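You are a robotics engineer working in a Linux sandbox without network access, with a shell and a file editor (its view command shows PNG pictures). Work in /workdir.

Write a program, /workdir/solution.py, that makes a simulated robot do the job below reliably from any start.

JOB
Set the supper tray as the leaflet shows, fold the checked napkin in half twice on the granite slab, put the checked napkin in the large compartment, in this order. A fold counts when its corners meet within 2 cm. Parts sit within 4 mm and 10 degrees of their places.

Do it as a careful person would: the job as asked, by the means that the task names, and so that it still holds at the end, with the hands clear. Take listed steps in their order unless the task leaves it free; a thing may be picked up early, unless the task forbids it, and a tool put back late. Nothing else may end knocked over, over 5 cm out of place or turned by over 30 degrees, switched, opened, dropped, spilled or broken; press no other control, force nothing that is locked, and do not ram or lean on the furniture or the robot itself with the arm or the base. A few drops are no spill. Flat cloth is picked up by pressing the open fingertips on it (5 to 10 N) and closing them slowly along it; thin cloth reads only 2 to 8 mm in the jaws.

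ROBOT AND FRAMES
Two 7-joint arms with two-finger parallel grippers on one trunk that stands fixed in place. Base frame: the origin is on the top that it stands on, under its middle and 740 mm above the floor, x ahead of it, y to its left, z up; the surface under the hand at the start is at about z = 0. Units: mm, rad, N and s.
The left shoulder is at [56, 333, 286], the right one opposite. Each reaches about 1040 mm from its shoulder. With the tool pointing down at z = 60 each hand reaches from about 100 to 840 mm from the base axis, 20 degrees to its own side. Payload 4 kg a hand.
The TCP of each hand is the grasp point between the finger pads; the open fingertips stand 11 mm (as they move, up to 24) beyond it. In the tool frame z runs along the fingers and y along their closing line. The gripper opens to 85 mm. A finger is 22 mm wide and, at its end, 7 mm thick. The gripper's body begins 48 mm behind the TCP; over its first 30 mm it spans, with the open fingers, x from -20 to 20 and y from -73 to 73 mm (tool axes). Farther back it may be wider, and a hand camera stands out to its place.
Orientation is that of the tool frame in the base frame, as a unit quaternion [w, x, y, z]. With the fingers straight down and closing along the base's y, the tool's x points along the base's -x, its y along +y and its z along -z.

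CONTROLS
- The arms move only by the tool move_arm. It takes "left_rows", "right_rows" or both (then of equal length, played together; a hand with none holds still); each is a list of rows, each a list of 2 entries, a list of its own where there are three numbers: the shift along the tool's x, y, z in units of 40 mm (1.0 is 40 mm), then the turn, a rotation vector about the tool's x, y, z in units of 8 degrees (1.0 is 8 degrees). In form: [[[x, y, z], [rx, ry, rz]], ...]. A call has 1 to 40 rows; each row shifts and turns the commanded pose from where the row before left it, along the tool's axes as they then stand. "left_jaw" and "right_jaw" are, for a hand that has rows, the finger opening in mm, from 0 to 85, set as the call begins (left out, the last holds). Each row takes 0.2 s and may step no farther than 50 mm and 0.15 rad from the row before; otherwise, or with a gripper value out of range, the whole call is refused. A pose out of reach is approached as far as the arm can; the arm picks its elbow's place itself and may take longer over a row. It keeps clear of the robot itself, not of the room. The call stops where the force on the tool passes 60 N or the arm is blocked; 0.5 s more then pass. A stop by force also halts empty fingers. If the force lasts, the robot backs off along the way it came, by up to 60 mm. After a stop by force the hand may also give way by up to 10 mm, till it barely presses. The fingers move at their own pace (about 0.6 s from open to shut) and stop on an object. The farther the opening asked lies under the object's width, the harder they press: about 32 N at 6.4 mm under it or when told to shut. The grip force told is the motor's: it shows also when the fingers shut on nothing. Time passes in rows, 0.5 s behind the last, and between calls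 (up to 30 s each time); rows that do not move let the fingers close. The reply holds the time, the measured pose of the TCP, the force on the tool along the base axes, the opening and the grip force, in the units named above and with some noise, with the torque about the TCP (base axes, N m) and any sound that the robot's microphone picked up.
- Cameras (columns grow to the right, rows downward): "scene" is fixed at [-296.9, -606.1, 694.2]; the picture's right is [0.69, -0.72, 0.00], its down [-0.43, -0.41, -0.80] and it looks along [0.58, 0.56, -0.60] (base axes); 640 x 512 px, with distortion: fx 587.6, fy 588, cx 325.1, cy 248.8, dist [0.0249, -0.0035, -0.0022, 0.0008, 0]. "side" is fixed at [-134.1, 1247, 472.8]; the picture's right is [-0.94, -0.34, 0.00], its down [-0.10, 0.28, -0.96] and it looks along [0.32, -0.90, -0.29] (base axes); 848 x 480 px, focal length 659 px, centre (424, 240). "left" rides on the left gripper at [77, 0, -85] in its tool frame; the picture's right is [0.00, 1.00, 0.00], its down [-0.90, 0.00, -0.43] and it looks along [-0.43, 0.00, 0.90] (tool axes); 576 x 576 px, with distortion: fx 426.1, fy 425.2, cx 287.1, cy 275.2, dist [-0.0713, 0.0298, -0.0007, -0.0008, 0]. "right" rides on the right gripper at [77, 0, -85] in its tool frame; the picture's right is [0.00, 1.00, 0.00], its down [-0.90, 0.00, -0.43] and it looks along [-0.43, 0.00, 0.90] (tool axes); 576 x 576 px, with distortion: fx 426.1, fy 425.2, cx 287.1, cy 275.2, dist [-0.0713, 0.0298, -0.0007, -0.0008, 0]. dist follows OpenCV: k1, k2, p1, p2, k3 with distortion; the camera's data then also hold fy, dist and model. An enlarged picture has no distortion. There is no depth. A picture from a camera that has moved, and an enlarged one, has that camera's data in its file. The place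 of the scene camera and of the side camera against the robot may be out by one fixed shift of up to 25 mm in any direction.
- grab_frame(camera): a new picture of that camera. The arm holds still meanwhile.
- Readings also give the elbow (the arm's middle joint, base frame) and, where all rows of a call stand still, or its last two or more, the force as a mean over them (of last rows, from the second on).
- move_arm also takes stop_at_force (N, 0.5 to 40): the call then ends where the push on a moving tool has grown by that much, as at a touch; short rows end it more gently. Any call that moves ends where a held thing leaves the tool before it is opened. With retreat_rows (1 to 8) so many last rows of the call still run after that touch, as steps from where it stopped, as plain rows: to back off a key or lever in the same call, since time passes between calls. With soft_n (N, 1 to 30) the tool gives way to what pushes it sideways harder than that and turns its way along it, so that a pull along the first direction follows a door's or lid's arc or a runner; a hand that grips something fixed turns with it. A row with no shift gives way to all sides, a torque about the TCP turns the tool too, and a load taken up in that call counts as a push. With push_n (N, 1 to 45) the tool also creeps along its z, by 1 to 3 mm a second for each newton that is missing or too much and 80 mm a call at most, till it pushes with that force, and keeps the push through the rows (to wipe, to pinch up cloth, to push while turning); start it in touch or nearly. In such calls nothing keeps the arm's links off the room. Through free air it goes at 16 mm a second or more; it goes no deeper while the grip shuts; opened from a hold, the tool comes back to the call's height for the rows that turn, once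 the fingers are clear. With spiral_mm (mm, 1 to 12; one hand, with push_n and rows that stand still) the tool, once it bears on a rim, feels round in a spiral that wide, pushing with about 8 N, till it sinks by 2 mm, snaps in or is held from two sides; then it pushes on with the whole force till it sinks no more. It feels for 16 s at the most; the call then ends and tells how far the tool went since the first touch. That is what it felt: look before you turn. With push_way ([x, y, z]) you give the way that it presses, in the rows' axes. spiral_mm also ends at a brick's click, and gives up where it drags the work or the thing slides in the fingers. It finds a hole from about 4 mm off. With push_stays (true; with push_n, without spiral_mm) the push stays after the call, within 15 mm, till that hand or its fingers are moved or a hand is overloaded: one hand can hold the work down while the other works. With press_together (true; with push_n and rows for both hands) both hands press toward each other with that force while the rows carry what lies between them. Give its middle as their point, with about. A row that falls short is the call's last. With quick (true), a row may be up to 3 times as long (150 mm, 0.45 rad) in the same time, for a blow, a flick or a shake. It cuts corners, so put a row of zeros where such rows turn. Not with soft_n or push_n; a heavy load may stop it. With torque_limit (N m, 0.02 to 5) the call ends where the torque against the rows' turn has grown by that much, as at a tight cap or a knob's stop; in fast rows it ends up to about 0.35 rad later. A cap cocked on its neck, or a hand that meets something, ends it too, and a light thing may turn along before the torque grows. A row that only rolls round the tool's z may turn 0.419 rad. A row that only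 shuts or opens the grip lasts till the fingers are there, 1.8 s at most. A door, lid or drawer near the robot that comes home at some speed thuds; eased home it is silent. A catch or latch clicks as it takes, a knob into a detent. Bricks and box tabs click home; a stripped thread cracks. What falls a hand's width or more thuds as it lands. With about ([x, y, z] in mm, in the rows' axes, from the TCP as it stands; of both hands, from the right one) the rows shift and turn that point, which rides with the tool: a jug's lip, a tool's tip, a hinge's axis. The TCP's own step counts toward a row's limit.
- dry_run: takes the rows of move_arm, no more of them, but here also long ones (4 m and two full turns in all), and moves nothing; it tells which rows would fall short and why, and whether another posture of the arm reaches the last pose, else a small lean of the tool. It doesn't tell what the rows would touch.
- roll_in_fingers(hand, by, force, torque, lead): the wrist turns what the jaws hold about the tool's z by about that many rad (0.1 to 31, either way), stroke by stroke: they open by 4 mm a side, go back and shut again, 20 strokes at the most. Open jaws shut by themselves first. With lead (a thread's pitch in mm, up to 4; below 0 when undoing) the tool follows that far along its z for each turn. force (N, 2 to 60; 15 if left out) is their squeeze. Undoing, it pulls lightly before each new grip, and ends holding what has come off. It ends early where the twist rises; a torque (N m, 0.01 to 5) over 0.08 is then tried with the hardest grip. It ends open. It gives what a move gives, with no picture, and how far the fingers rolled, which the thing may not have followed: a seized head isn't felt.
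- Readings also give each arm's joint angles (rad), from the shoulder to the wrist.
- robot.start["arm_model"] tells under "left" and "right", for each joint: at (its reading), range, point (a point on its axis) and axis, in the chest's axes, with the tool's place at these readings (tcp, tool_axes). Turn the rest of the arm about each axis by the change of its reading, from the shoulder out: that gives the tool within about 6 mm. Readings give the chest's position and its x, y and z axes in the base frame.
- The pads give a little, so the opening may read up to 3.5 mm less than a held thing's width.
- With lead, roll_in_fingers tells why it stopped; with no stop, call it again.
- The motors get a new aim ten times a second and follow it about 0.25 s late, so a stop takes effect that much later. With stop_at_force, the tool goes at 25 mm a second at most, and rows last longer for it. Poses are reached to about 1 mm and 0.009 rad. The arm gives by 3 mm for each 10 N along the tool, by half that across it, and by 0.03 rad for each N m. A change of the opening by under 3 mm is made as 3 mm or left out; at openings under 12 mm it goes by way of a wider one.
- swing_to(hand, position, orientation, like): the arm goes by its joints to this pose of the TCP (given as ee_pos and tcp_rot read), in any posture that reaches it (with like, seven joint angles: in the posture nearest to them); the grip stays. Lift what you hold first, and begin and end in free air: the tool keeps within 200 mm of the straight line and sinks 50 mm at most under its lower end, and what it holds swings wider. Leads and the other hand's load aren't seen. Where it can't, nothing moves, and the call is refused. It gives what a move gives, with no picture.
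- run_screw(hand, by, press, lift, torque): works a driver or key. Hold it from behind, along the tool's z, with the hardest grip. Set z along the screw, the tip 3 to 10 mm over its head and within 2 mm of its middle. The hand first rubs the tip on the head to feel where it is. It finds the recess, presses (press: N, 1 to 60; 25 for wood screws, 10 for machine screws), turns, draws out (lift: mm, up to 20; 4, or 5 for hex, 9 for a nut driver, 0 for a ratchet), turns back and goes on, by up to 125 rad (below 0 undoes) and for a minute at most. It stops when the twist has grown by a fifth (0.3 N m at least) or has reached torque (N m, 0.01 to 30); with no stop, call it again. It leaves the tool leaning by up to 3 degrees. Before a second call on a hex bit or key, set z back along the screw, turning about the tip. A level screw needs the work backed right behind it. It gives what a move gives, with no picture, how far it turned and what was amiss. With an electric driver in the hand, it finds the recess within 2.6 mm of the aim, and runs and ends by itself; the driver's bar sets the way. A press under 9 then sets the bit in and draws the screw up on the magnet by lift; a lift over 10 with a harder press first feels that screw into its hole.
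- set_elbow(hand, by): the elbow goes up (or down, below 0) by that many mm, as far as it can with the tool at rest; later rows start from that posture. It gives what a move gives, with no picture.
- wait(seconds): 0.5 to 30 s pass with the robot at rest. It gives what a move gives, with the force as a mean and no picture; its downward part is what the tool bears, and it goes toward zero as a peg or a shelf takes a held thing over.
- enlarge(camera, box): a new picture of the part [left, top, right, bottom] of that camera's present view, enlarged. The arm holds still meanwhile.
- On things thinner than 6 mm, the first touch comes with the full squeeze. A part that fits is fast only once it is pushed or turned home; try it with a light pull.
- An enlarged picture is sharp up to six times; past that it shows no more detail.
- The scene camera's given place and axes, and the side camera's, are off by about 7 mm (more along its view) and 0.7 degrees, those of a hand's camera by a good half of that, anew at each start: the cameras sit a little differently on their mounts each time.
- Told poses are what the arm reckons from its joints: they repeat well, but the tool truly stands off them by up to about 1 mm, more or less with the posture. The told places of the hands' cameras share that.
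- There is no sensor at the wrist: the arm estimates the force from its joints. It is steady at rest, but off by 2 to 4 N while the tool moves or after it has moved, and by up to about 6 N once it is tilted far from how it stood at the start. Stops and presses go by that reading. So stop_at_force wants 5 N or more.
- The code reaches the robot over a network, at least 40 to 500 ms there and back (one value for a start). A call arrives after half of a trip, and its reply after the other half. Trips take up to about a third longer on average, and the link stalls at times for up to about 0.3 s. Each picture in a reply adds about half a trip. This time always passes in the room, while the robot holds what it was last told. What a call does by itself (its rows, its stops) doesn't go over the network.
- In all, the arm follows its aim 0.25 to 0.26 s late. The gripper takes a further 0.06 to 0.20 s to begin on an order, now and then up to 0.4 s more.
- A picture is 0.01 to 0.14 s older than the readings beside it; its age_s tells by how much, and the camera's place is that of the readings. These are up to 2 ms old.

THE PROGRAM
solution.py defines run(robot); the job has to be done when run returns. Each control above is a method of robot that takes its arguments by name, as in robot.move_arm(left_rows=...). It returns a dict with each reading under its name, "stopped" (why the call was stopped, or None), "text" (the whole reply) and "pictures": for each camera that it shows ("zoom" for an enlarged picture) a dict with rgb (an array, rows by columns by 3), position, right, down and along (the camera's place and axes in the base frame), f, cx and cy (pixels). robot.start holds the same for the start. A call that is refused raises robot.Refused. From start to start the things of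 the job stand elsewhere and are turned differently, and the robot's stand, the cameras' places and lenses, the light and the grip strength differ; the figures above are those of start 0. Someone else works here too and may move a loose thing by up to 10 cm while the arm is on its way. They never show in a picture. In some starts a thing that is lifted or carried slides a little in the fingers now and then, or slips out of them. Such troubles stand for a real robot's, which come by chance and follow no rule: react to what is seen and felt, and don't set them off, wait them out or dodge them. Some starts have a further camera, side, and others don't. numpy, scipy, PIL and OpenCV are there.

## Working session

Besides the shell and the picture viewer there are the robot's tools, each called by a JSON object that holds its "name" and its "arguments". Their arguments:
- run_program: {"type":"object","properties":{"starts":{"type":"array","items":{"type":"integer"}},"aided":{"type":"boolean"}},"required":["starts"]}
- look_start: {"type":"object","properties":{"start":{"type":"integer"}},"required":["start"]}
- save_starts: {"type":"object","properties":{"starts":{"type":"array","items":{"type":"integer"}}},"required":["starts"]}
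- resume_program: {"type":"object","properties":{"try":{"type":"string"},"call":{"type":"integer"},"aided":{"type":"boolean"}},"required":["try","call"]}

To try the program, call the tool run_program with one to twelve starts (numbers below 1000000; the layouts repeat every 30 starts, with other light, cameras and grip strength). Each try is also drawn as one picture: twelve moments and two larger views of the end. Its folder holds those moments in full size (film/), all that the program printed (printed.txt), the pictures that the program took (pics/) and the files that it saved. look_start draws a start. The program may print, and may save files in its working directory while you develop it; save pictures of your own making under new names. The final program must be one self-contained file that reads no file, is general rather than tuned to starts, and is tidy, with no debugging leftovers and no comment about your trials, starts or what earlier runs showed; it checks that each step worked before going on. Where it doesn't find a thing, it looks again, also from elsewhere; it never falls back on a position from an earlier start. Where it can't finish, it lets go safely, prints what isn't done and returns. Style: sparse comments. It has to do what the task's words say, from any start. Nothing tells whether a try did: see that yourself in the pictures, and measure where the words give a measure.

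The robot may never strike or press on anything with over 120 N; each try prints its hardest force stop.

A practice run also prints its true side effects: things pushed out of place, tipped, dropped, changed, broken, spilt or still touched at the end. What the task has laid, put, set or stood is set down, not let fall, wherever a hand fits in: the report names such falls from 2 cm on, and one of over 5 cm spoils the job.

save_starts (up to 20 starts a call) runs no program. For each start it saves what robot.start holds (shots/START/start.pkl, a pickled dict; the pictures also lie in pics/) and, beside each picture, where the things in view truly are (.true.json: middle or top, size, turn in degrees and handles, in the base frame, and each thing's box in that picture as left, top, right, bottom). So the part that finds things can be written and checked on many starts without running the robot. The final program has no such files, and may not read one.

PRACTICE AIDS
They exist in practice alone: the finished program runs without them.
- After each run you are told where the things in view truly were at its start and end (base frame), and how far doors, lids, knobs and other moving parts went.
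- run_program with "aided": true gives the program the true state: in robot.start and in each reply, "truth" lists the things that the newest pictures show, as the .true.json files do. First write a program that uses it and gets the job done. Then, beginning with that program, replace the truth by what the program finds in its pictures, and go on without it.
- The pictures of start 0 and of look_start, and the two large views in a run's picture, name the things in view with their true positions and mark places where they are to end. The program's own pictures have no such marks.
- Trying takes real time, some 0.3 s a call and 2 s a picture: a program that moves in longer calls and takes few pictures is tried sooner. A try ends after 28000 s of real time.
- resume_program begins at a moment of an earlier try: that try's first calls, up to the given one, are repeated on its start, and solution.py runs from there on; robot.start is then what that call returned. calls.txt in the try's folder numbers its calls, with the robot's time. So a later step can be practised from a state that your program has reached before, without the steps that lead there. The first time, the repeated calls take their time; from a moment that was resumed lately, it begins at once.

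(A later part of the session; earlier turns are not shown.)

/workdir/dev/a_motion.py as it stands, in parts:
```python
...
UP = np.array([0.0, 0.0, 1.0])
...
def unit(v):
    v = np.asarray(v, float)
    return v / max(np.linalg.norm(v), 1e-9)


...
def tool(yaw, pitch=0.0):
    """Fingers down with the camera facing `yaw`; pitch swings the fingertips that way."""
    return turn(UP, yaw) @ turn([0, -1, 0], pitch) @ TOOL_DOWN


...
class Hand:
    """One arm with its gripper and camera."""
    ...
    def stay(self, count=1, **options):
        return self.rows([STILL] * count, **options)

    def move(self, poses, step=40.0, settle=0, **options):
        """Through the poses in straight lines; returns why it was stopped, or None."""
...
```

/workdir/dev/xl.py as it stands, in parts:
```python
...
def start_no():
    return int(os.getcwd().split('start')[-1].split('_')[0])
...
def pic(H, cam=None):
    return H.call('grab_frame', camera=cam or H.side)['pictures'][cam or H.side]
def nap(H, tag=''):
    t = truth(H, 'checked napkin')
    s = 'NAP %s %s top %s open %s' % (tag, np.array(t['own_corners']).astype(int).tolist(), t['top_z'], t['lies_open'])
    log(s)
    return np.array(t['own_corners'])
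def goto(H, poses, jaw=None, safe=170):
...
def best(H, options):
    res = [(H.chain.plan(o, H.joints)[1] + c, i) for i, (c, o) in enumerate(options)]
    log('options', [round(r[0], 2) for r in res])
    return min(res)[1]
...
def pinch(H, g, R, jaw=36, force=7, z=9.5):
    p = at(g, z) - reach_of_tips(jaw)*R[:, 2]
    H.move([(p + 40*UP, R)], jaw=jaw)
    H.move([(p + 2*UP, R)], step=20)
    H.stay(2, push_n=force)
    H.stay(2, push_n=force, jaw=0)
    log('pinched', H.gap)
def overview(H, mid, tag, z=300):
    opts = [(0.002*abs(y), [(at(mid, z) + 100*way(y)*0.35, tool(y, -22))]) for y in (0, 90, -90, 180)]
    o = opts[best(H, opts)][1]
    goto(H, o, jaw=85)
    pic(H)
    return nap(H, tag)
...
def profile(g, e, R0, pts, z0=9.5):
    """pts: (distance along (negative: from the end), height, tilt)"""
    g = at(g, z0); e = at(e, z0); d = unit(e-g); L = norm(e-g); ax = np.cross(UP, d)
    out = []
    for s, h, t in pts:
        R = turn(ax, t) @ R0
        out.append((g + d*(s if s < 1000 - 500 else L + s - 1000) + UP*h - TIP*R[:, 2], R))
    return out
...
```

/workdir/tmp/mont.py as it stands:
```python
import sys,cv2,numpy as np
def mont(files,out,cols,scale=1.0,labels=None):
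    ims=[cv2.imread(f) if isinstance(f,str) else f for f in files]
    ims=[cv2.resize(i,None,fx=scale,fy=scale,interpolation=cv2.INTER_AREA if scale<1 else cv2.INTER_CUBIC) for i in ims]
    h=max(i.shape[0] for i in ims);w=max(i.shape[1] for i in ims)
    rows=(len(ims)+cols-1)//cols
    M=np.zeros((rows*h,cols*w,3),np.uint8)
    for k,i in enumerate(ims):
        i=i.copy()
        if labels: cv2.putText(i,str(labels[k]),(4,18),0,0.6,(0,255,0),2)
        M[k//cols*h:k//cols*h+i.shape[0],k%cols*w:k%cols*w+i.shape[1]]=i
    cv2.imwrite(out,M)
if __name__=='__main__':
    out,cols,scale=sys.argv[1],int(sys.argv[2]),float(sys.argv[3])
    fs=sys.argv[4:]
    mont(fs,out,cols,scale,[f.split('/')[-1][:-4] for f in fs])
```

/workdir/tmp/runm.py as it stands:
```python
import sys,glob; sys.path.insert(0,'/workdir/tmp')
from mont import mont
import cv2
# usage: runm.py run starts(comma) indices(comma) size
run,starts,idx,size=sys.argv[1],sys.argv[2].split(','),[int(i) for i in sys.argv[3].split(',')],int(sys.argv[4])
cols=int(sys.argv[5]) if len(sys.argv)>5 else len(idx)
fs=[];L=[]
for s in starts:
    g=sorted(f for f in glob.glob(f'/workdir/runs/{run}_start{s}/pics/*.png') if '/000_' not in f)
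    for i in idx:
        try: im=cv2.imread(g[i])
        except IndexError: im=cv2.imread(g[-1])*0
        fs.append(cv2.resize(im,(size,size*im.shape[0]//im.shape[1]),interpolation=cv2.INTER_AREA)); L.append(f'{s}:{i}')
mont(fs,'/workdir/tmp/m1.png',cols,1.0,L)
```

{"name": "run_program", "arguments": {"starts": [3,4,5,33,34,35,27,29], "aided": true}}

```text
start 3: the program ran to its end; ended at 38 s after 17 calls; force stops 0; side effects: none; picture: runs/007_start3/film.png
truly, at the start (base frame, mm): soup cup middle [98.0, -72.0, 34.0], turned -141.0 degrees; soup cup cover middle [260.0, -11.0, 17.0], turned -125.0 degrees; salt pot middle [429.0, 120.0, 27.0], turned 133.0 degrees; pepper pot middle [475.0, 150.0, 27.0], turned -144.0 degrees; relish dish middle [401.0, -43.0, 16.0], turned -117.0 degrees; beech soup spoon middle [228.0, 78.0, 7.0], turned -80.0 degrees; checked napkin middle [371.0, -594.0, 8.0], its own corners [[209.0, -422.0, 9.0], [202.0, -746.0, 9.0], [525.0, -759.0, 9.0], [532.0, -436.0, 9.0]], 100% lying open; granite slab top [371.0, -593.0, 8.0], turned -91.0 degrees; large compartment top [301.0, -192.0, 6.0], turned -91.0 degrees; leaflet middle [646.0, -178.0, 133.0], turned -91.0 degrees; supper tray middle [357.0, -223.0, 9.0], turned -91.0 degrees; empanada middle [422.0, 271.0, 23.0], turned -88.0 degrees
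truly, at the end (base frame, mm): soup cup middle [98.0, -72.0, 34.0], turned -141.0 degrees; soup cup cover middle [260.0, -11.0, 17.0], turned -125.0 degrees; salt pot middle [429.0, 120.0, 27.0], turned 133.0 degrees; pepper pot middle [475.0, 150.0, 27.0], turned -144.0 degrees; relish dish middle [401.0, -43.0, 16.0], turned -117.0 degrees; beech soup spoon middle [228.0, 78.0, 7.0], turned -80.0 degrees; checked napkin middle [376.0, -511.0, 10.0], its own corners [[206.0, -440.0, 9.0], [340.0, -555.0, 12.0], [526.0, -416.0, 9.0], [529.0, -452.0, 9.0]], 53% lying open; granite slab top [371.0, -593.0, 8.0], turned -91.0 degrees; large compartment top [301.0, -192.0, 6.0], turned -91.0 degrees; leaflet middle [646.0, -178.0, 133.0], turned -91.0 degrees; supper tray middle [357.0, -223.0, 9.0], turned -91.0 degrees; empanada middle [422.0, 271.0, 23.0], turned -88.0 degrees

start 4: the program ran to its end; ended at 28 s after 15 calls; force stops 0; side effects: none; picture: runs/007_start4/film.png
truly, at the start (base frame, mm): soup cup middle [143.0, 6.0, 34.0], turned -72.0 degrees; soup cup cover middle [373.0, -22.0, 17.0], turned -105.0 degrees; salt pot middle [442.0, 121.0, 27.0], turned -176.0 degrees; pepper pot middle [480.0, 65.0, 27.0], turned 71.0 degrees; relish dish middle [505.0, 169.0, 16.0], turned 58.0 degrees; beech soup spoon middle [283.0, 100.0, 7.0], turned -77.0 degrees; checked napkin middle [371.0, -594.0, 8.0], its own corners [[209.0, -422.0, 9.0], [202.0, -746.0, 9.0], [525.0, -759.0, 9.0], [532.0, -436.0, 9.0]], 100% lying open; granite slab top [371.0, -593.0, 8.0], turned -91.0 degrees; large compartment top [301.0, -192.0, 6.0], turned -91.0 degrees; supper tray middle [357.0, -223.0, 9.0], turned -91.0 degrees;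 leaflet middle [646.0, -178.0, 133.0], turned -91.0 degrees; empanada middle [422.0, 271.0, 23.0], turned -88.0 degrees; empanada middle [340.0, 272.0, 23.0], turned -97.0 degrees
truly, at the end (base frame, mm): soup cup middle [143.0, 6.0, 34.0], turned -72.0 degrees; soup cup cover middle [373.0, -22.0, 17.0], turned -105.0 degrees; salt pot middle [442.0, 121.0, 27.0], turned -176.0 degrees; pepper pot middle [480.0, 65.0, 27.0], turned 71.0 degrees; relish dish middle [505.0, 169.0, 16.0], turned 58.0 degrees; beech soup spoon middle [283.0, 100.0, 7.0], turned -77.0 degrees; checked napkin middle [374.0, -513.0, 13.0], its own corners [[205.0, -440.0, 9.0], [328.0, -543.0, 18.0], [446.0, -555.0, 11.0], [529.0, -453.0, 9.0]], 46% lying open; granite slab top [371.0, -593.0, 8.0], turned -91.0 degrees; large compartment top [301.0, -192.0, 6.0], turned -91.0 degrees; supper tray middle [357.0, -223.0, 9.0], turned -91.0 degrees; leaflet middle [646.0, -178.0, 133.0], turned -91.0 degrees; empanada middle [422.0, 271.0, 23.0], turned -88.0 degrees; empanada middle [340.0, 272.0, 23.0], turned -97.0 degrees

start 5: the program ran to its end; ended at 31 s after 15 calls; force stops 0; side effects: none; picture: runs/007_start5/film.png
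truly, at the start (base frame, mm): soup cup middle [110.0, -59.0, 34.0], turned 23.0 degrees; soup cup cover middle [252.0, 16.0, 17.0], turned -70.0 degrees; salt pot middle [445.0, 111.0, 27.0], turned 111.0 degrees; pepper pot middle [484.0, 57.0, 27.0], turned -123.0 degrees; relish dish middle [511.0, 169.0, 16.0], turned 139.0 degrees; beech soup spoon middle [249.0, 84.0, 7.0], turned -122.0 degrees; checked napkin middle [371.0, -594.0, 8.0], its own corners [[209.0, -422.0, 9.0], [202.0, -746.0, 9.0], [525.0, -759.0, 9.0], [532.0, -436.0, 9.0]], 100% lying open; granite slab top [371.0, -593.0, 8.0], turned -91.0 degrees; large compartment top [301.0, -192.0, 6.0], turned -91.0 degrees; supper tray middle [357.0, -223.0, 9.0], turned -91.0 degrees; leaflet middle [646.0, -178.0, 133.0], turned -91.0 degrees
truly, at the end (base frame, mm): soup cup middle [110.0, -59.0, 34.0], turned 23.0 degrees; soup cup cover middle [252.0, 16.0, 17.0], turned -70.0 degrees; salt pot middle [445.0, 111.0, 27.0], turned 111.0 degrees; pepper pot middle [484.0, 57.0, 27.0], turned -123.0 degrees; relish dish middle [511.0, 169.0, 16.0], turned 139.0 degrees; beech soup spoon middle [249.0, 84.0, 7.0], turned -122.0 degrees; checked napkin middle [374.0, -502.0, 12.0], its own corners [[207.0, -455.0, 9.0], [306.0, -539.0, 10.0], [456.0, -535.0, 10.0], [530.0, -471.0, 9.0]], 46% lying open; granite slab top [371.0, -593.0, 8.0], turned -91.0 degrees; large compartment top [301.0, -192.0, 6.0], turned -91.0 degrees; supper tray middle [357.0, -223.0, 9.0], turned -91.0 degrees; leaflet middle [646.0, -178.0, 133.0], turned -91.0 degrees

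start 33: the program ran to its end; ended at 27 s after 16 calls; force stops 0; side effects: none; picture: runs/007_start33/film.png
truly, at the start (base frame, mm): soup cup middle [98.0, -72.0, 34.0], turned -141.0 degrees; soup cup cover middle [260.0, -11.0, 17.0], turned -125.0 degrees; salt pot middle [429.0, 120.0, 27.0], turned 133.0 degrees; pepper pot middle [475.0, 150.0, 27.0], turned -144.0 degrees; relish dish middle [401.0, -43.0, 16.0], turned -117.0 degrees; beech soup spoon middle [228.0, 78.0, 7.0], turned -80.0 degrees; checked napkin middle [371.0, -594.0, 8.0], its own corners [[209.0, -422.0, 9.0], [202.0, -746.0, 9.0], [525.0, -759.0, 9.0], [532.0, -436.0, 9.0]], 100% lying open; granite slab top [371.0, -593.0, 8.0], turned -91.0 degrees; large compartment top [301.0, -192.0, 6.0], turned -91.0 degrees; leaflet middle [646.0, -178.0, 133.0], turned -91.0 degrees; supper tray middle [357.0, -223.0, 9.0], turned -91.0 degrees; empanada middle [422.0, 271.0, 23.0], turned -88.0 degrees; empanada middle [340.0, 272.0, 23.0], turned -97.0 degrees
truly, at the end (base frame, mm): soup cup middle [98.0, -72.0, 34.0], turned -141.0 degrees; soup cup cover middle [260.0, -11.0, 17.0], turned -125.0 degrees; salt pot middle [429.0, 120.0, 27.0], turned 133.0 degrees; pepper pot middle [475.0, 150.0, 27.0], turned -144.0 degrees; relish dish middle [401.0, -43.0, 16.0], turned -117.0 degrees; beech soup spoon middle [228.0, 78.0, 7.0], turned -80.0 degrees; checked napkin middle [371.0, -517.0, 12.0], its own corners [[204.0, -447.0, 9.0], [338.0, -568.0, 19.0], [410.0, -557.0, 17.0], [527.0, -462.0, 9.0]], 45% lying open; granite slab top [371.0, -593.0, 8.0], turned -91.0 degrees; large compartment top [301.0, -192.0, 6.0], turned -91.0 degrees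; leaflet middle [646.0, -178.0, 133.0], turned -91.0 degrees; supper tray middle [357.0, -223.0, 9.0], turned -91.0 degrees; empanada middle [422.0, 271.0, 23.0], turned -88.0 degrees; empanada middle [340.0, 272.0, 23.0], turned -97.0 degrees

start 34: the program ran to its end; ended at 40 s after 17 calls; force stops 0; side effects: none; picture: runs/007_start34/film.png
truly, at the start (base frame, mm): soup cup middle [143.0, 6.0, 34.0], turned -72.0 degrees; soup cup cover middle [373.0, -22.0, 17.0], turned -105.0 degrees; salt pot middle [442.0, 121.0, 27.0], turned -176.0 degrees; pepper pot middle [480.0, 65.0, 27.0], turned 71.0 degrees; relish dish middle [505.0, 169.0, 16.0], turned 58.0 degrees; beech soup spoon middle [283.0, 100.0, 7.0], turned -77.0 degrees; checked napkin middle [371.0, -594.0, 8.0], its own corners [[209.0, -422.0, 9.0], [202.0, -746.0, 9.0], [525.0, -759.0, 9.0], [532.0, -436.0, 9.0]], 100% lying open; granite slab top [371.0, -593.0, 8.0], turned -91.0 degrees; large compartment top [301.0, -192.0, 6.0], turned -91.0 degrees; leaflet middle [646.0, -178.0, 133.0], turned -91.0 degrees; supper tray middle [357.0, -223.0, 9.0], turned -91.0 degrees; empanada middle [422.0, 271.0, 23.0], turned -88.0 degrees; empanada middle [340.0, 272.0, 23.0], turned -97.0 degrees
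truly, at the end (base frame, mm): soup cup middle [143.0, 6.0, 34.0], turned -72.0 degrees; soup cup cover middle [373.0, -22.0, 17.0], turned -105.0 degrees; salt pot middle [442.0, 121.0, 27.0], turned -176.0 degrees; pepper pot middle [480.0, 65.0, 27.0], turned 71.0 degrees; relish dish middle [505.0, 169.0, 16.0], turned 58.0 degrees; beech soup spoon middle [283.0, 100.0, 7.0], turned -77.0 degrees; checked napkin middle [373.0, -502.0, 12.0], its own corners [[209.0, -450.0, 9.0], [313.0, -544.0, 12.0], [442.0, -533.0, 12.0], [531.0, -471.0, 9.0]], 44% lying open; granite slab top [371.0, -593.0, 8.0], turned -91.0 degrees; large compartment top [301.0, -192.0, 6.0], turned -91.0 degrees; leaflet middle [646.0, -178.0, 133.0], turned -91.0 degrees; empanada middle [422.0, 271.0, 23.0], turned -88.0 degrees; supper tray middle [357.0, -223.0, 9.0], turned -91.0 degrees; empanada middle [340.0, 272.0, 23.0], turned -97.0 degrees

start 35: the program ran to its end; ended at 33 s after 17 calls; force stops 0; side effects: none; picture: runs/007_start35/film.png
truly, at the start (base frame, mm): soup cup middle [110.0, -59.0, 34.0], turned 23.0 degrees; soup cup cover middle [252.0, 16.0, 17.0], turned -70.0 degrees; salt pot middle [445.0, 111.0, 27.0], turned 111.0 degrees; pepper pot middle [484.0, 57.0, 27.0], turned -123.0 degrees; relish dish middle [511.0, 169.0, 16.0], turned 139.0 degrees; beech soup spoon middle [249.0, 84.0, 7.0], turned -122.0 degrees; checked napkin middle [371.0, -594.0, 8.0], its own corners [[209.0, -422.0, 9.0], [202.0, -746.0, 9.0], [525.0, -759.0, 9.0], [532.0, -436.0, 9.0]], 100% lying open; granite slab top [371.0, -593.0, 8.0], turned -91.0 degrees; large compartment top [301.0, -192.0, 6.0], turned -91.0 degrees; supper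 tray middle [357.0, -223.0, 9.0], turned -91.0 degrees; leaflet middle [646.0, -178.0, 133.0], turned -91.0 degrees; empanada middle [422.0, 271.0, 23.0], turned -88.0 degrees; empanada middle [340.0, 272.0, 23.0], turned -97.0 degrees
truly, at the end (base frame, mm): soup cup middle [110.0, -59.0, 34.0], turned 23.0 degrees; soup cup cover middle [252.0, 16.0, 17.0], turned -70.0 degrees; salt pot middle [445.0, 111.0, 27.0], turned 111.0 degrees; pepper pot middle [484.0, 57.0, 27.0], turned -123.0 degrees; relish dish middle [511.0, 169.0, 16.0], turned 139.0 degrees; beech soup spoon middle [249.0, 84.0, 7.0], turned -122.0 degrees; checked napkin middle [378.0, -501.0, 16.0], its own corners [[220.0, -392.0, 9.0], [267.0, -515.0, 9.0], [449.0, -552.0, 19.0], [538.0, -453.0, 9.0]], 46% lying open; granite slab top [371.0, -593.0, 8.0], turned -91.0 degrees; large compartment top [301.0, -192.0, 6.0], turned -91.0 degrees; supper tray middle [357.0, -223.0, 9.0], turned -91.0 degrees; leaflet middle [646.0, -178.0, 133.0], turned -91.0 degrees; empanada middle [422.0, 271.0, 23.0], turned -88.0 degrees; empanada middle [340.0, 272.0, 23.0], turned -97.0 degrees

start 27: the program ran to its end; ended at 34 s after 16 calls; force stops 0; side effects: none; picture: runs/007_start27/film.png
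truly, at the start (base frame, mm): soup cup middle [150.0, -48.0, 34.0], turned -126.0 degrees; soup cup cover middle [281.0, 2.0, 17.0], turned -60.0 degrees; salt pot middle [512.0, 68.0, 27.0], turned 145.0 degrees; pepper pot middle [445.0, 127.0, 27.0], turned -72.0 degrees; relish dish middle [443.0, -9.0, 16.0], turned -88.0 degrees; beech soup spoon middle [268.0, 99.0, 7.0], turned -68.0 degrees; checked napkin middle [371.0, -594.0, 8.0], its own corners [[209.0, -422.0, 9.0], [202.0, -746.0, 9.0], [525.0, -759.0, 9.0], [532.0, -436.0, 9.0]], 100% lying open; granite slab top [371.0, -593.0, 8.0], turned -91.0 degrees; large compartment top [301.0, -192.0, 6.0], turned -91.0 degrees; leaflet middle [646.0, -178.0, 133.0], turned -91.0 degrees; supper tray middle [357.0, -223.0, 9.0], turned -91.0 degrees
truly, at the end (base frame, mm): soup cup middle [150.0, -48.0, 34.0], turned -126.0 degrees; soup cup cover middle [281.0, 2.0, 17.0], turned -60.0 degrees; salt pot middle [512.0, 68.0, 27.0], turned 145.0 degrees; pepper pot middle [445.0, 127.0, 27.0], turned -72.0 degrees; relish dish middle [443.0, -9.0, 16.0], turned -88.0 degrees; beech soup spoon middle [268.0, 99.0, 7.0], turned -68.0 degrees; checked napkin middle [367.0, -507.0, 20.0], its own corners [[311.0, -577.0, 9.0], [243.0, -588.0, 9.0], [491.0, -537.0, 11.0], [425.0, -575.0, 9.0]], 33% lying open; granite slab top [371.0, -593.0, 8.0], turned -91.0 degrees; large compartment top [301.0, -192.0, 6.0], turned -91.0 degrees; leaflet middle [646.0, -178.0, 133.0], turned -91.0 degrees; supper tray middle [357.0, -223.0, 9.0], turned -91.0 degrees

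start 29: the program ran to its end; ended at 33 s after 15 calls; force stops 0; side effects: none; picture: runs/007_start29/film.png
truly, at the start (base frame, mm): soup cup middle [127.0, -50.0, 34.0], turned 131.0 degrees; soup cup cover middle [329.0, -22.0, 17.0], turned -113.0 degrees; salt pot middle [476.0, 150.0, 27.0], turned -15.0 degrees; pepper pot middle [515.0, 68.0, 27.0], turned -171.0 degrees; relish dish middle [463.0, 7.0, 16.0], turned -72.0 degrees; beech soup spoon middle [155.0, 129.0, 7.0], turned 31.0 degrees; checked napkin middle [371.0, -594.0, 8.0], its own corners [[209.0, -422.0, 9.0], [202.0, -746.0, 9.0], [525.0, -759.0, 9.0], [532.0, -436.0, 9.0]], 100% lying open; granite slab top [371.0, -593.0, 8.0], turned -91.0 degrees; large compartment top [301.0, -192.0, 6.0], turned -91.0 degrees; supper tray middle [357.0, -223.0, 9.0], turned -91.0 degrees; leaflet middle [646.0, -178.0, 133.0], turned -91.0 degrees; empanada middle [422.0, 271.0, 23.0], turned -88.0 degrees; empanada middle [340.0, 272.0, 23.0], turned -97.0 degrees; walnut board middle [340.0, 272.0, 6.0], turned -91.0 degrees; empanada middle [258.0, 273.0, 23.0], turned -86.0 degrees
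truly, at the end (base frame, mm): soup cup middle [127.0, -50.0, 34.0], turned 131.0 degrees; soup cup cover middle [329.0, -22.0, 17.0], turned -113.0 degrees; salt pot middle [476.0, 150.0, 27.0], turned -15.0 degrees; pepper pot middle [515.0, 68.0, 27.0], turned -171.0 degrees; relish dish middle [463.0, 7.0, 16.0], turned -72.0 degrees; beech soup spoon middle [155.0, 129.0, 7.0], turned 31.0 degrees; checked napkin middle [486.0, -624.0, 20.0], its own corners [[423.0, -751.0, 9.0], [371.0, -717.0, 9.0], [548.0, -544.0, 9.0], [482.0, -544.0, 9.0]], 32% lying open; granite slab top [371.0, -593.0, 8.0], turned -91.0 degrees; large compartment top [301.0, -192.0, 6.0], turned -91.0 degrees; supper tray middle [357.0, -223.0, 9.0], turned -91.0 degrees; leaflet middle [646.0, -178.0, 133.0], turned -91.0 degrees; empanada middle [422.0, 271.0, 23.0], turned -88.0 degrees; empanada middle [340.0, 272.0, 23.0], turned -97.0 degrees; walnut board middle [340.0, 272.0, 6.0], turned -91.0 degrees; empanada middle [258.0, 273.0, 23.0], turned -86.0 degrees
```

```bash
cd /workdir; grep -H -E "NAP (mid|one|two)|pinched|reach" runs/007_*/log.txt | cut -c10-220; python3 tmp/runm.py 007 3,4,5,33,34,35,27,29 0,1,2 320 6
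```

```text
start27/log.txt:pinched 2.0
start27/log.txt:NAP mid [[212, -483, 9], [222, -692, 9], [496, -714, 9], [512, -485, 9]] top 101.0 open 0.65
start27/log.txt:NAP mid [[317, -584, 9], [289, -628, 9], [456, -555, 9], [410, -565, 9]] top 199.0 open 0.17
start27/log.txt:NAP one [[311, -577, 9], [243, -588, 9], [491, -537, 11], [425, -575, 9]] top 43.0 open 0.33
start29/log.txt:pinched 2.4
start29/log.txt:NAP mid [[319, -435, 9], [316, -741, 9], [541, -574, 24], [547, -554, 36]] top 178.0 open 0.56
start29/log.txt:NAP mid [[372, -778, 53], [366, -748, 60], [453, -731, 237], [449, -725, 238]] top 392.0 open 0.14
start29/log.txt:NAP one [[423, -751, 9], [371, -717, 9], [548, -544, 9], [482, -544, 9]] top 42.0 open 0.32
start3/log.txt:pinched 1.9
start3/log.txt:NAP mid [[208, -441, 9], [228, -759, 37], [498, -764, 47], [529, -452, 9]] top 66.0 open 0.9
start3/log.txt:NAP mid [[208, -441, 9], [316, -714, 10], [514, -601, 40], [529, -452, 9]] top 66.0 open 0.72
start3/log.txt:NAP one [[206, -440, 9], [340, -555, 12], [526, -416, 9], [529, -452, 9]] top 24.0 open 0.53
start33/log.txt:pinched 2.2
start33/log.txt:NAP mid [[204, -448, 9], [312, -726, 9], [416, -723, 10], [527, -463, 9]] top 115.0 open 0.75
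start33/log.txt:NAP mid [[204, -448, 9], [336, -680, 9], [396, -680, 10], [527, -463, 9]] top 121.0 open 0.65
start33/log.txt:NAP one [[204, -447, 9], [338, -568, 19], [410, -557, 17], [527, -462, 9]] top 39.0 open 0.45
start34/log.txt:pinched 2.4
start34/log.txt:NAP mid [[207, -457, 9], [289, -748, 9], [441, -747, 9], [530, -471, 9]] top 79.0 open 0.78
start34/log.txt:NAP mid [[207, -457, 9], [319, -674, 9], [440, -671, 20], [530, -471, 9]] top 84.0 open 0.6
start34/log.txt:NAP one [[209, -450, 9], [313, -544, 12], [442, -533, 12], [531, -471, 9]] top 39.0 open 0.44
start35/log.txt:pinched 2.0
start35/log.txt:NAP mid [[206, -444, 9], [242, -765, 14], [505, -774, 24], [529, -454, 9]] top 48.0 open 0.93
start35/log.txt:NAP mid [[207, -441, 9], [253, -675, 26], [449, -713, 13], [530, -454, 9]] top 55.0 open 0.71
start35/log.txt:NAP one [[220, -392, 9], [267, -515, 9], [449, -552, 19], [538, -453, 9]] top 58.0 open 0.46
start4/log.txt:pinched 2.1
start4/log.txt:NAP mid [[205, -441, 9], [290, -734, 9], [465, -756, 9], [529, -453, 9]] top 87.0 open 0.83
start4/log.txt:NAP mid [[205, -441, 9], [317, -680, 9], [426, -702, 9], [529, -453, 9]] top 91.0 open 0.71
start4/log.txt:NAP one [[205, -440, 9], [328, -543, 18], [446, -555, 11], [529, -453, 9]] top 38.0 open 0.46
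start5/log.txt:pinched 2.0
start5/log.txt:NAP mid [[207, -457, 9], [313, -719, 9], [434, -728, 9], [530, -471, 9]] top 94.0 open 0.73
start5/log.txt:NAP mid [[207, -457, 9], [301, -656, 9], [438, -668, 13], [530, -471, 9]] top 98.0 open 0.56
start5/log.txt:NAP one [[207, -455, 9], [306, -539, 10], [456, -535, 10], [530, -471, 9]] top 35.0 open 0.46
```

View /workdir/tmp/m1.png

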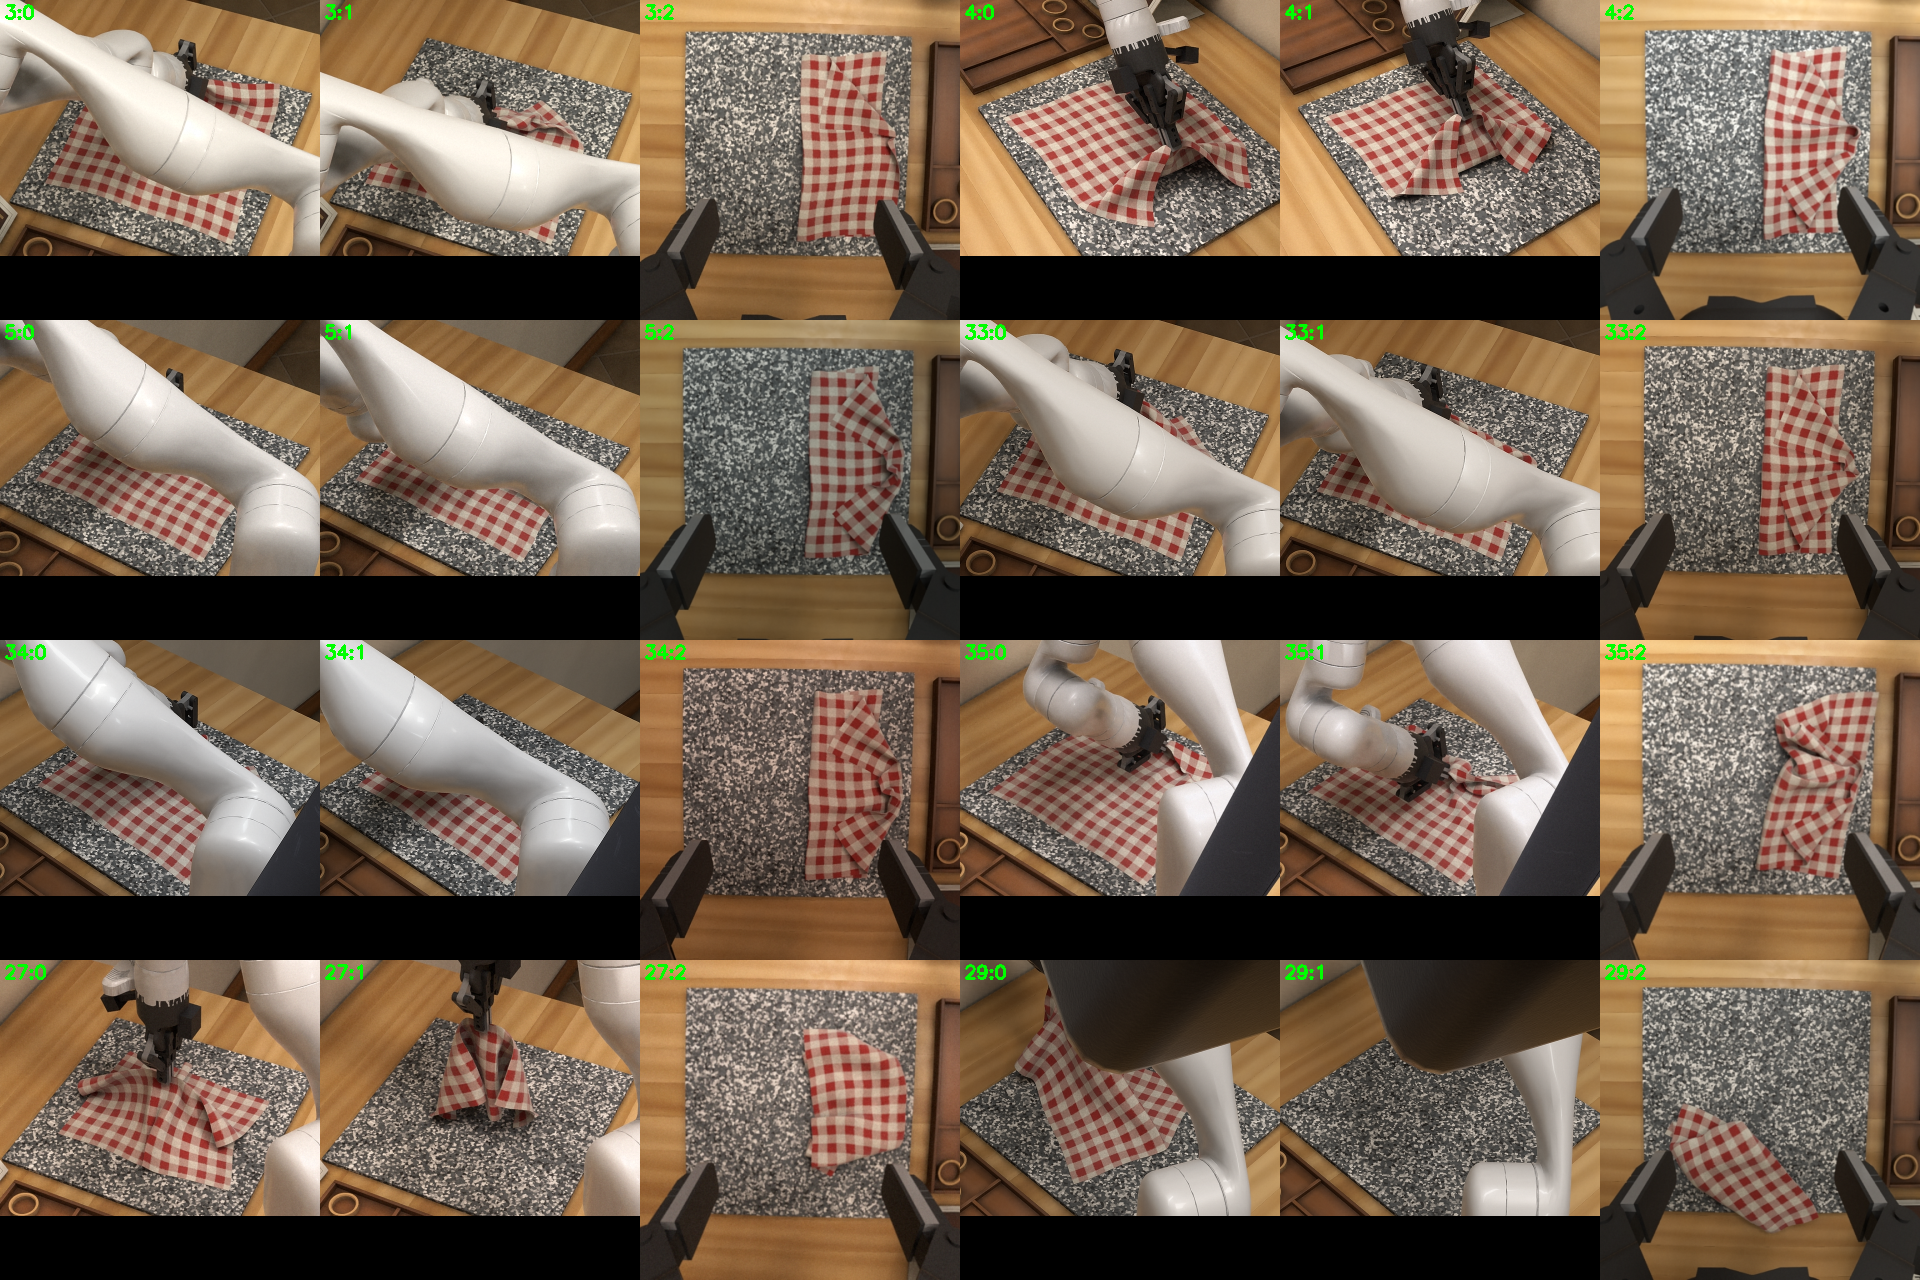

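```bash
cd /workdir; cat > dev/x5.py <<'E'
def run(robot):
    H = Hand(robot, dict(robot.start), 'right'); s = start_no()
    C = nap(H); NL, NR, FR, FL = C; mid = C.mean(0)
    ey = unit(FL-FR); ex = unit(FR-NR)
    cd, jaw, inset, h, t0, t = {3: (88, 20, 7, 45, 0, 55), 4: (88, 14, 4, 50, 0, 55), 5: (88, 28, 4, 45, 0, 55), 33: (-2, 24, 8, 45, 0, 70), 34: (-2, 24, 6, 60, -35, 75), 35: (-2, 16, 4, 35, 0, 70)}[s]
    g = (FR+NR)/2 + inset*ey; e = (FL+NL)/2 - 10*ey
    pts = [(0, 0, t0), (h*0.25, h*0.55, t0 + (t-t0)*0.6), (h*0.9, h, t), (130, h, t), (930, h, t), (1000, 18, min(t, 50))]
    opts = [(0, profile(g, e, tool(yaw), pts)) for yaw in ((cd+90, cd-90) if cd > 45 else (cd-90,))]
    if cd < 45: opts = [(0, profile(g, e, tool(cd+90), pts))]
    W = opts[best(H, opts)][1]
    goto(H, W, jaw=jaw, safe=130)
    pinch(H, g, W[0][1], jaw, 7, 9.5 + 11*abs(np.sin(np.radians(t0))))
    pic(H)
    H.move(W[1:3], step=15); pic(H); nap(H, 'mid')
    H.move(W[3:4], step=20); nap(H, 'mid')
    H.move(W[4:], step=30)
    H.stay(1, jaw=22)
    p, R = H.pose
    H.move([(p - 25*R[:, 2], R), (p - 25*R[:, 2] + 70*UP, R)], step=25)
    C = overview(H, mid, 'one')
E
cat dev/a_motion.py dev/xl.py dev/x5.py > solution.py
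```

```text
(no output)
```

{"name": "run_program", "arguments": {"starts": [3,4,5,33,34,35], "aided": true}}

```text
start 3: the program ran to its end; ended at 37 s after 17 calls; force stops 0; side effects: none; picture: runs/008_start3/film.png
truly, at the start (base frame, mm): soup cup middle [98.0, -72.0, 34.0], turned -141.0 degrees; soup cup cover middle [260.0, -11.0, 17.0], turned -125.0 degrees; salt pot middle [429.0, 120.0, 27.0], turned 133.0 degrees; pepper pot middle [475.0, 150.0, 27.0], turned -144.0 degrees; relish dish middle [401.0, -43.0, 16.0], turned -117.0 degrees; beech soup spoon middle [228.0, 78.0, 7.0], turned -80.0 degrees; checked napkin middle [371.0, -594.0, 8.0], its own corners [[209.0, -422.0, 9.0], [202.0, -746.0, 9.0], [525.0, -759.0, 9.0], [532.0, -436.0, 9.0]], 100% lying open; granite slab top [371.0, -593.0, 8.0], turned -91.0 degrees; large compartment top [301.0, -192.0, 6.0], turned -91.0 degrees; leaflet middle [646.0, -178.0, 133.0], turned -91.0 degrees; supper tray middle [357.0, -223.0, 9.0], turned -91.0 degrees; empanada middle [422.0, 271.0, 23.0], turned -88.0 degrees
truly, at the end (base frame, mm): soup cup middle [98.0, -72.0, 34.0], turned -141.0 degrees; soup cup cover middle [260.0, -11.0, 17.0], turned -125.0 degrees; salt pot middle [429.0, 120.0, 27.0], turned 133.0 degrees; pepper pot middle [475.0, 150.0, 27.0], turned -144.0 degrees; relish dish middle [401.0, -43.0, 16.0], turned -117.0 degrees; beech soup spoon middle [228.0, 78.0, 7.0], turned -80.0 degrees; checked napkin middle [371.0, -600.0, 8.0], its own corners [[209.0, -429.0, 9.0], [203.0, -753.0, 9.0], [524.0, -765.0, 9.0], [530.0, -441.0, 9.0]], 100% lying open; granite slab top [371.0, -593.0, 8.0], turned -91.0 degrees; large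 compartment top [301.0, -192.0, 6.0], turned -91.0 degrees; leaflet middle [646.0, -178.0, 133.0], turned -91.0 degrees; supper tray middle [357.0, -223.0, 9.0], turned -91.0 degrees; empanada middle [422.0, 271.0, 23.0], turned -88.0 degrees

start 4: the program ran to its end; ended at 32 s after 17 calls; force stops 0; side effects: none; picture: runs/008_start4/film.png
truly, at the start (base frame, mm): soup cup middle [143.0, 6.0, 34.0], turned -72.0 degrees; soup cup cover middle [373.0, -22.0, 17.0], turned -105.0 degrees; salt pot middle [442.0, 121.0, 27.0], turned -176.0 degrees; pepper pot middle [480.0, 65.0, 27.0], turned 71.0 degrees; relish dish middle [505.0, 169.0, 16.0], turned 58.0 degrees; beech soup spoon middle [283.0, 100.0, 7.0], turned -77.0 degrees; checked napkin middle [371.0, -594.0, 8.0], its own corners [[209.0, -422.0, 9.0], [202.0, -746.0, 9.0], [525.0, -759.0, 9.0], [532.0, -436.0, 9.0]], 100% lying open; granite slab top [371.0, -593.0, 8.0], turned -91.0 degrees; large compartment top [301.0, -192.0, 6.0], turned -91.0 degrees; supper tray middle [357.0, -223.0, 9.0], turned -91.0 degrees; leaflet middle [646.0, -178.0, 133.0], turned -91.0 degrees; empanada middle [422.0, 271.0, 23.0], turned -88.0 degrees; empanada middle [340.0, 272.0, 23.0], turned -97.0 degrees
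truly, at the end (base frame, mm): soup cup middle [143.0, 6.0, 34.0], turned -72.0 degrees; soup cup cover middle [373.0, -22.0, 17.0], turned -105.0 degrees; salt pot middle [442.0, 121.0, 27.0], turned -176.0 degrees; pepper pot middle [480.0, 65.0, 27.0], turned 71.0 degrees; relish dish middle [505.0, 169.0, 16.0], turned 58.0 degrees; beech soup spoon middle [283.0, 100.0, 7.0], turned -77.0 degrees; checked napkin middle [371.0, -600.0, 8.0], its own corners [[210.0, -429.0, 9.0], [204.0, -753.0, 9.0], [524.0, -765.0, 9.0], [530.0, -441.0, 9.0]], 100% lying open; granite slab top [371.0, -593.0, 8.0], turned -91.0 degrees; large compartment top [301.0, -192.0, 6.0], turned -91.0 degrees; supper tray middle [357.0, -223.0, 9.0], turned -91.0 degrees; leaflet middle [646.0, -178.0, 133.0], turned -91.0 degrees; empanada middle [422.0, 271.0, 23.0], turned -88.0 degrees; empanada middle [340.0, 272.0, 23.0], turned -97.0 degrees

start 5: the program ran to its end; ended at 35 s after 17 calls; force stops 0; side effects: none; picture: runs/008_start5/film.png
truly, at the start (base frame, mm): soup cup middle [110.0, -59.0, 34.0], turned 23.0 degrees; soup cup cover middle [252.0, 16.0, 17.0], turned -70.0 degrees; salt pot middle [445.0, 111.0, 27.0], turned 111.0 degrees; pepper pot middle [484.0, 57.0, 27.0], turned -123.0 degrees; relish dish middle [511.0, 169.0, 16.0], turned 139.0 degrees; beech soup spoon middle [249.0, 84.0, 7.0], turned -122.0 degrees; checked napkin middle [371.0, -594.0, 8.0], its own corners [[209.0, -422.0, 9.0], [202.0, -746.0, 9.0], [525.0, -759.0, 9.0], [532.0, -436.0, 9.0]], 100% lying open; granite slab top [371.0, -593.0, 8.0], turned -91.0 degrees; large compartment top [301.0, -192.0, 6.0], turned -91.0 degrees; supper tray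 middle [357.0, -223.0, 9.0], turned -91.0 degrees; leaflet middle [646.0, -178.0, 133.0], turned -91.0 degrees
truly, at the end (base frame, mm): soup cup middle [110.0, -59.0, 34.0], turned 23.0 degrees; soup cup cover middle [252.0, 16.0, 17.0], turned -70.0 degrees; salt pot middle [445.0, 111.0, 27.0], turned 111.0 degrees; pepper pot middle [484.0, 57.0, 27.0], turned -123.0 degrees; relish dish middle [511.0, 169.0, 16.0], turned 139.0 degrees; beech soup spoon middle [249.0, 84.0, 7.0], turned -122.0 degrees; checked napkin middle [371.0, -604.0, 8.0], its own corners [[208.0, -435.0, 9.0], [205.0, -758.0, 9.0], [524.0, -768.0, 9.0], [528.0, -444.0, 9.0]], 100% lying open; granite slab top [371.0, -593.0, 8.0], turned -91.0 degrees; large compartment top [301.0, -192.0, 6.0], turned -91.0 degrees; supper tray middle [357.0, -223.0, 9.0], turned -91.0 degrees; leaflet middle [646.0, -178.0, 133.0], turned -91.0 degrees

start 33: the program ran to its end; ended at 36 s after 17 calls; force stops 0; side effects: none; picture: runs/008_start33/film.png
truly, at the start (base frame, mm): soup cup middle [98.0, -72.0, 34.0], turned -141.0 degrees; soup cup cover middle [260.0, -11.0, 17.0], turned -125.0 degrees; salt pot middle [429.0, 120.0, 27.0], turned 133.0 degrees; pepper pot middle [475.0, 150.0, 27.0], turned -144.0 degrees; relish dish middle [401.0, -43.0, 16.0], turned -117.0 degrees; beech soup spoon middle [228.0, 78.0, 7.0], turned -80.0 degrees; checked napkin middle [371.0, -594.0, 8.0], its own corners [[209.0, -422.0, 9.0], [202.0, -746.0, 9.0], [525.0, -759.0, 9.0], [532.0, -436.0, 9.0]], 100% lying open; granite slab top [371.0, -593.0, 8.0], turned -91.0 degrees; large compartment top [301.0, -192.0, 6.0], turned -91.0 degrees; leaflet middle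 [646.0, -178.0, 133.0], turned -91.0 degrees; supper tray middle [357.0, -223.0, 9.0], turned -91.0 degrees; empanada middle [422.0, 271.0, 23.0], turned -88.0 degrees; empanada middle [340.0, 272.0, 23.0], turned -97.0 degrees
truly, at the end (base frame, mm): soup cup middle [98.0, -72.0, 34.0], turned -141.0 degrees; soup cup cover middle [260.0, -11.0, 17.0], turned -125.0 degrees; salt pot middle [429.0, 120.0, 27.0], turned 133.0 degrees; pepper pot middle [475.0, 150.0, 27.0], turned -144.0 degrees; relish dish middle [401.0, -43.0, 16.0], turned -117.0 degrees; beech soup spoon middle [228.0, 78.0, 7.0], turned -80.0 degrees; checked napkin middle [370.0, -602.0, 9.0], its own corners [[207.0, -433.0, 9.0], [212.0, -757.0, 9.0], [513.0, -769.0, 9.0], [531.0, -446.0, 9.0]], 100% lying open; granite slab top [371.0, -593.0, 8.0], turned -91.0 degrees; large compartment top [301.0, -192.0, 6.0], turned -91.0 degrees; leaflet middle [646.0, -178.0, 133.0], turned -91.0 degrees; supper tray middle [357.0, -223.0, 9.0], turned -91.0 degrees; empanada middle [422.0, 271.0, 23.0], turned -88.0 degrees; empanada middle [340.0, 272.0, 23.0], turned -97.0 degrees

start 34: the program ran to its end; ended at 36 s after 17 calls; force stops 0; side effects: none; picture: runs/008_start34/film.png
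truly, at the start (base frame, mm): soup cup middle [143.0, 6.0, 34.0], turned -72.0 degrees; soup cup cover middle [373.0, -22.0, 17.0], turned -105.0 degrees; salt pot middle [442.0, 121.0, 27.0], turned -176.0 degrees; pepper pot middle [480.0, 65.0, 27.0], turned 71.0 degrees; relish dish middle [505.0, 169.0, 16.0], turned 58.0 degrees; beech soup spoon middle [283.0, 100.0, 7.0], turned -77.0 degrees; checked napkin middle [371.0, -594.0, 8.0], its own corners [[209.0, -422.0, 9.0], [202.0, -746.0, 9.0], [525.0, -759.0, 9.0], [532.0, -436.0, 9.0]], 100% lying open; granite slab top [371.0, -593.0, 8.0], turned -91.0 degrees; large compartment top [301.0, -192.0, 6.0], turned -91.0 degrees; leaflet middle [646.0, -178.0, 133.0], turned -91.0 degrees; supper tray middle [357.0, -223.0, 9.0], turned -91.0 degrees; empanada middle [422.0, 271.0, 23.0], turned -88.0 degrees; empanada middle [340.0, 272.0, 23.0], turned -97.0 degrees
truly, at the end (base frame, mm): soup cup middle [143.0, 6.0, 34.0], turned -72.0 degrees; soup cup cover middle [373.0, -22.0, 17.0], turned -105.0 degrees; salt pot middle [442.0, 121.0, 27.0], turned -176.0 degrees; pepper pot middle [480.0, 65.0, 27.0], turned 71.0 degrees; relish dish middle [505.0, 169.0, 16.0], turned 58.0 degrees; beech soup spoon middle [283.0, 100.0, 7.0], turned -77.0 degrees; checked napkin middle [372.0, -605.0, 9.0], its own corners [[209.0, -436.0, 9.0], [222.0, -760.0, 9.0], [513.0, -773.0, 9.0], [532.0, -450.0, 9.0]], 100% lying open; granite slab top [371.0, -593.0, 8.0], turned -91.0 degrees; large compartment top [301.0, -192.0, 6.0], turned -91.0 degrees; leaflet middle [646.0, -178.0, 133.0], turned -91.0 degrees; empanada middle [422.0, 271.0, 23.0], turned -88.0 degrees; supper tray middle [357.0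, -223.0, 9.0], turned -91.0 degrees; empanada middle [340.0, 272.0, 23.0], turned -97.0 degrees

start 35: the program ran to its end; ended at 36 s after 17 calls; force stops 0; side effects: none; picture: runs/008_start35/film.png
truly, at the start (base frame, mm): soup cup middle [110.0, -59.0, 34.0], turned 23.0 degrees; soup cup cover middle [252.0, 16.0, 17.0], turned -70.0 degrees; salt pot middle [445.0, 111.0, 27.0], turned 111.0 degrees; pepper pot middle [484.0, 57.0, 27.0], turned -123.0 degrees; relish dish middle [511.0, 169.0, 16.0], turned 139.0 degrees; beech soup spoon middle [249.0, 84.0, 7.0], turned -122.0 degrees; checked napkin middle [371.0, -594.0, 8.0], its own corners [[209.0, -422.0, 9.0], [202.0, -746.0, 9.0], [525.0, -759.0, 9.0], [532.0, -436.0, 9.0]], 100% lying open; granite slab top [371.0, -593.0, 8.0], turned -91.0 degrees; large compartment top [301.0, -192.0, 6.0], turned -91.0 degrees; supper tray middle [357.0, -223.0, 9.0], turned -91.0 degrees; leaflet middle [646.0, -178.0, 133.0], turned -91.0 degrees; empanada middle [422.0, 271.0, 23.0], turned -88.0 degrees; empanada middle [340.0, 272.0, 23.0], turned -97.0 degrees
truly, at the end (base frame, mm): soup cup middle [110.0, -59.0, 34.0], turned 23.0 degrees; soup cup cover middle [252.0, 16.0, 17.0], turned -70.0 degrees; salt pot middle [445.0, 111.0, 27.0], turned 111.0 degrees; pepper pot middle [484.0, 57.0, 27.0], turned -123.0 degrees; relish dish middle [511.0, 169.0, 16.0], turned 139.0 degrees; beech soup spoon middle [249.0, 84.0, 7.0], turned -122.0 degrees; checked napkin middle [372.0, -596.0, 8.0], its own corners [[209.0, -425.0, 9.0], [207.0, -749.0, 9.0], [522.0, -761.0, 9.0], [532.0, -438.0, 9.0]], 100% lying open; granite slab top [371.0, -593.0, 8.0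], turned -91.0 degrees; large compartment top [301.0, -192.0, 6.0], turned -91.0 degrees; supper tray middle [357.0, -223.0, 9.0], turned -91.0 degrees; leaflet middle [646.0, -178.0, 133.0], turned -91.0 degrees; empanada middle [422.0, 271.0, 23.0], turned -88.0 degrees; empanada middle [340.0, 272.0, 23.0], turned -97.0 degrees
```

```bash
cd /workdir; grep -H -E "NAP (mid|one|two)|pinched|reach" runs/008_*/log.txt | cut -c10-220; python3 tmp/runm.py 008 3,4,5,33,34,35 0,1,2 320 6
```

```text
start3/log.txt:pinched 1.1
start3/log.txt:NAP mid [[209, -429, 9], [203, -753, 9], [524, -765, 9], [530, -441, 9]] top 10.0 open 1.0
start3/log.txt:NAP mid [[209, -429, 9], [203, -753, 9], [524, -765, 9], [530, -441, 9]] top 10.0 open 1.0
start3/log.txt:NAP one [[209, -429, 9], [203, -753, 9], [524, -765, 9], [530, -441, 9]] top 10.0 open 1.0
start33/log.txt:pinched 0.0
start33/log.txt:NAP mid [[207, -433, 9], [212, -757, 9], [513, -769, 9], [531, -446, 9]] top 21.0 open 1.0
start33/log.txt:NAP mid [[207, -433, 9], [212, -757, 9], [513, -769, 9], [531, -446, 9]] top 21.0 open 1.0
start33/log.txt:NAP one [[207, -433, 9], [212, -757, 9], [513, -769, 9], [531, -446, 9]] top 21.0 open 1.0
start34/log.txt:pinched 0.8
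start34/log.txt:NAP mid [[209, -436, 9], [222, -760, 9], [513, -773, 9], [532, -450, 9]] top 23.0 open 1.0
start34/log.txt:NAP mid [[209, -436, 9], [222, -760, 9], [513, -773, 9], [532, -450, 9]] top 23.0 open 1.0
start34/log.txt:NAP one [[209, -436, 9], [222, -760, 9], [513, -773, 9], [532, -450, 9]] top 23.0 open 1.0
start35/log.txt:pinched 0.0
start35/log.txt:NAP mid [[209, -425, 9], [207, -749, 9], [522, -761, 9], [532, -438, 9]] top 14.0 open 1.0
start35/log.txt:NAP mid [[209, -425, 9], [207, -749, 9], [522, -761, 9], [532, -438, 9]] top 14.0 open 1.0
start35/log.txt:NAP one [[209, -425, 9], [207, -749, 9], [522, -761, 9], [532, -438, 9]] top 14.0 open 1.0
start4/log.txt:pinched 0.0
start4/log.txt:NAP mid [[210, -429, 9], [204, -753, 9], [524, -765, 9], [530, -441, 9]] top 10.0 open 1.0
start4/log.txt:NAP mid [[210, -429, 9], [204, -753, 9], [524, -765, 9], [530, -441, 9]] top 10.0 open 1.0
start4/log.txt:NAP one [[210, -429, 9], [204, -753, 9], [524, -765, 9], [530, -441, 9]] top 10.0 open 1.0
start5/log.txt:pinched 0.0
start5/log.txt:NAP mid [[208, -435, 9], [205, -758, 9], [524, -768, 9], [528, -444, 9]] top 10.0 open 1.0
start5/log.txt:NAP mid [[208, -435, 9], [205, -758, 9], [524, -768, 9], [528, -444, 9]] top 10.0 open 1.0
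start5/log.txt:NAP one [[208, -435, 9], [205, -758, 9], [524, -768, 9], [528, -444, 9]] top 10.0 open 1.0
```

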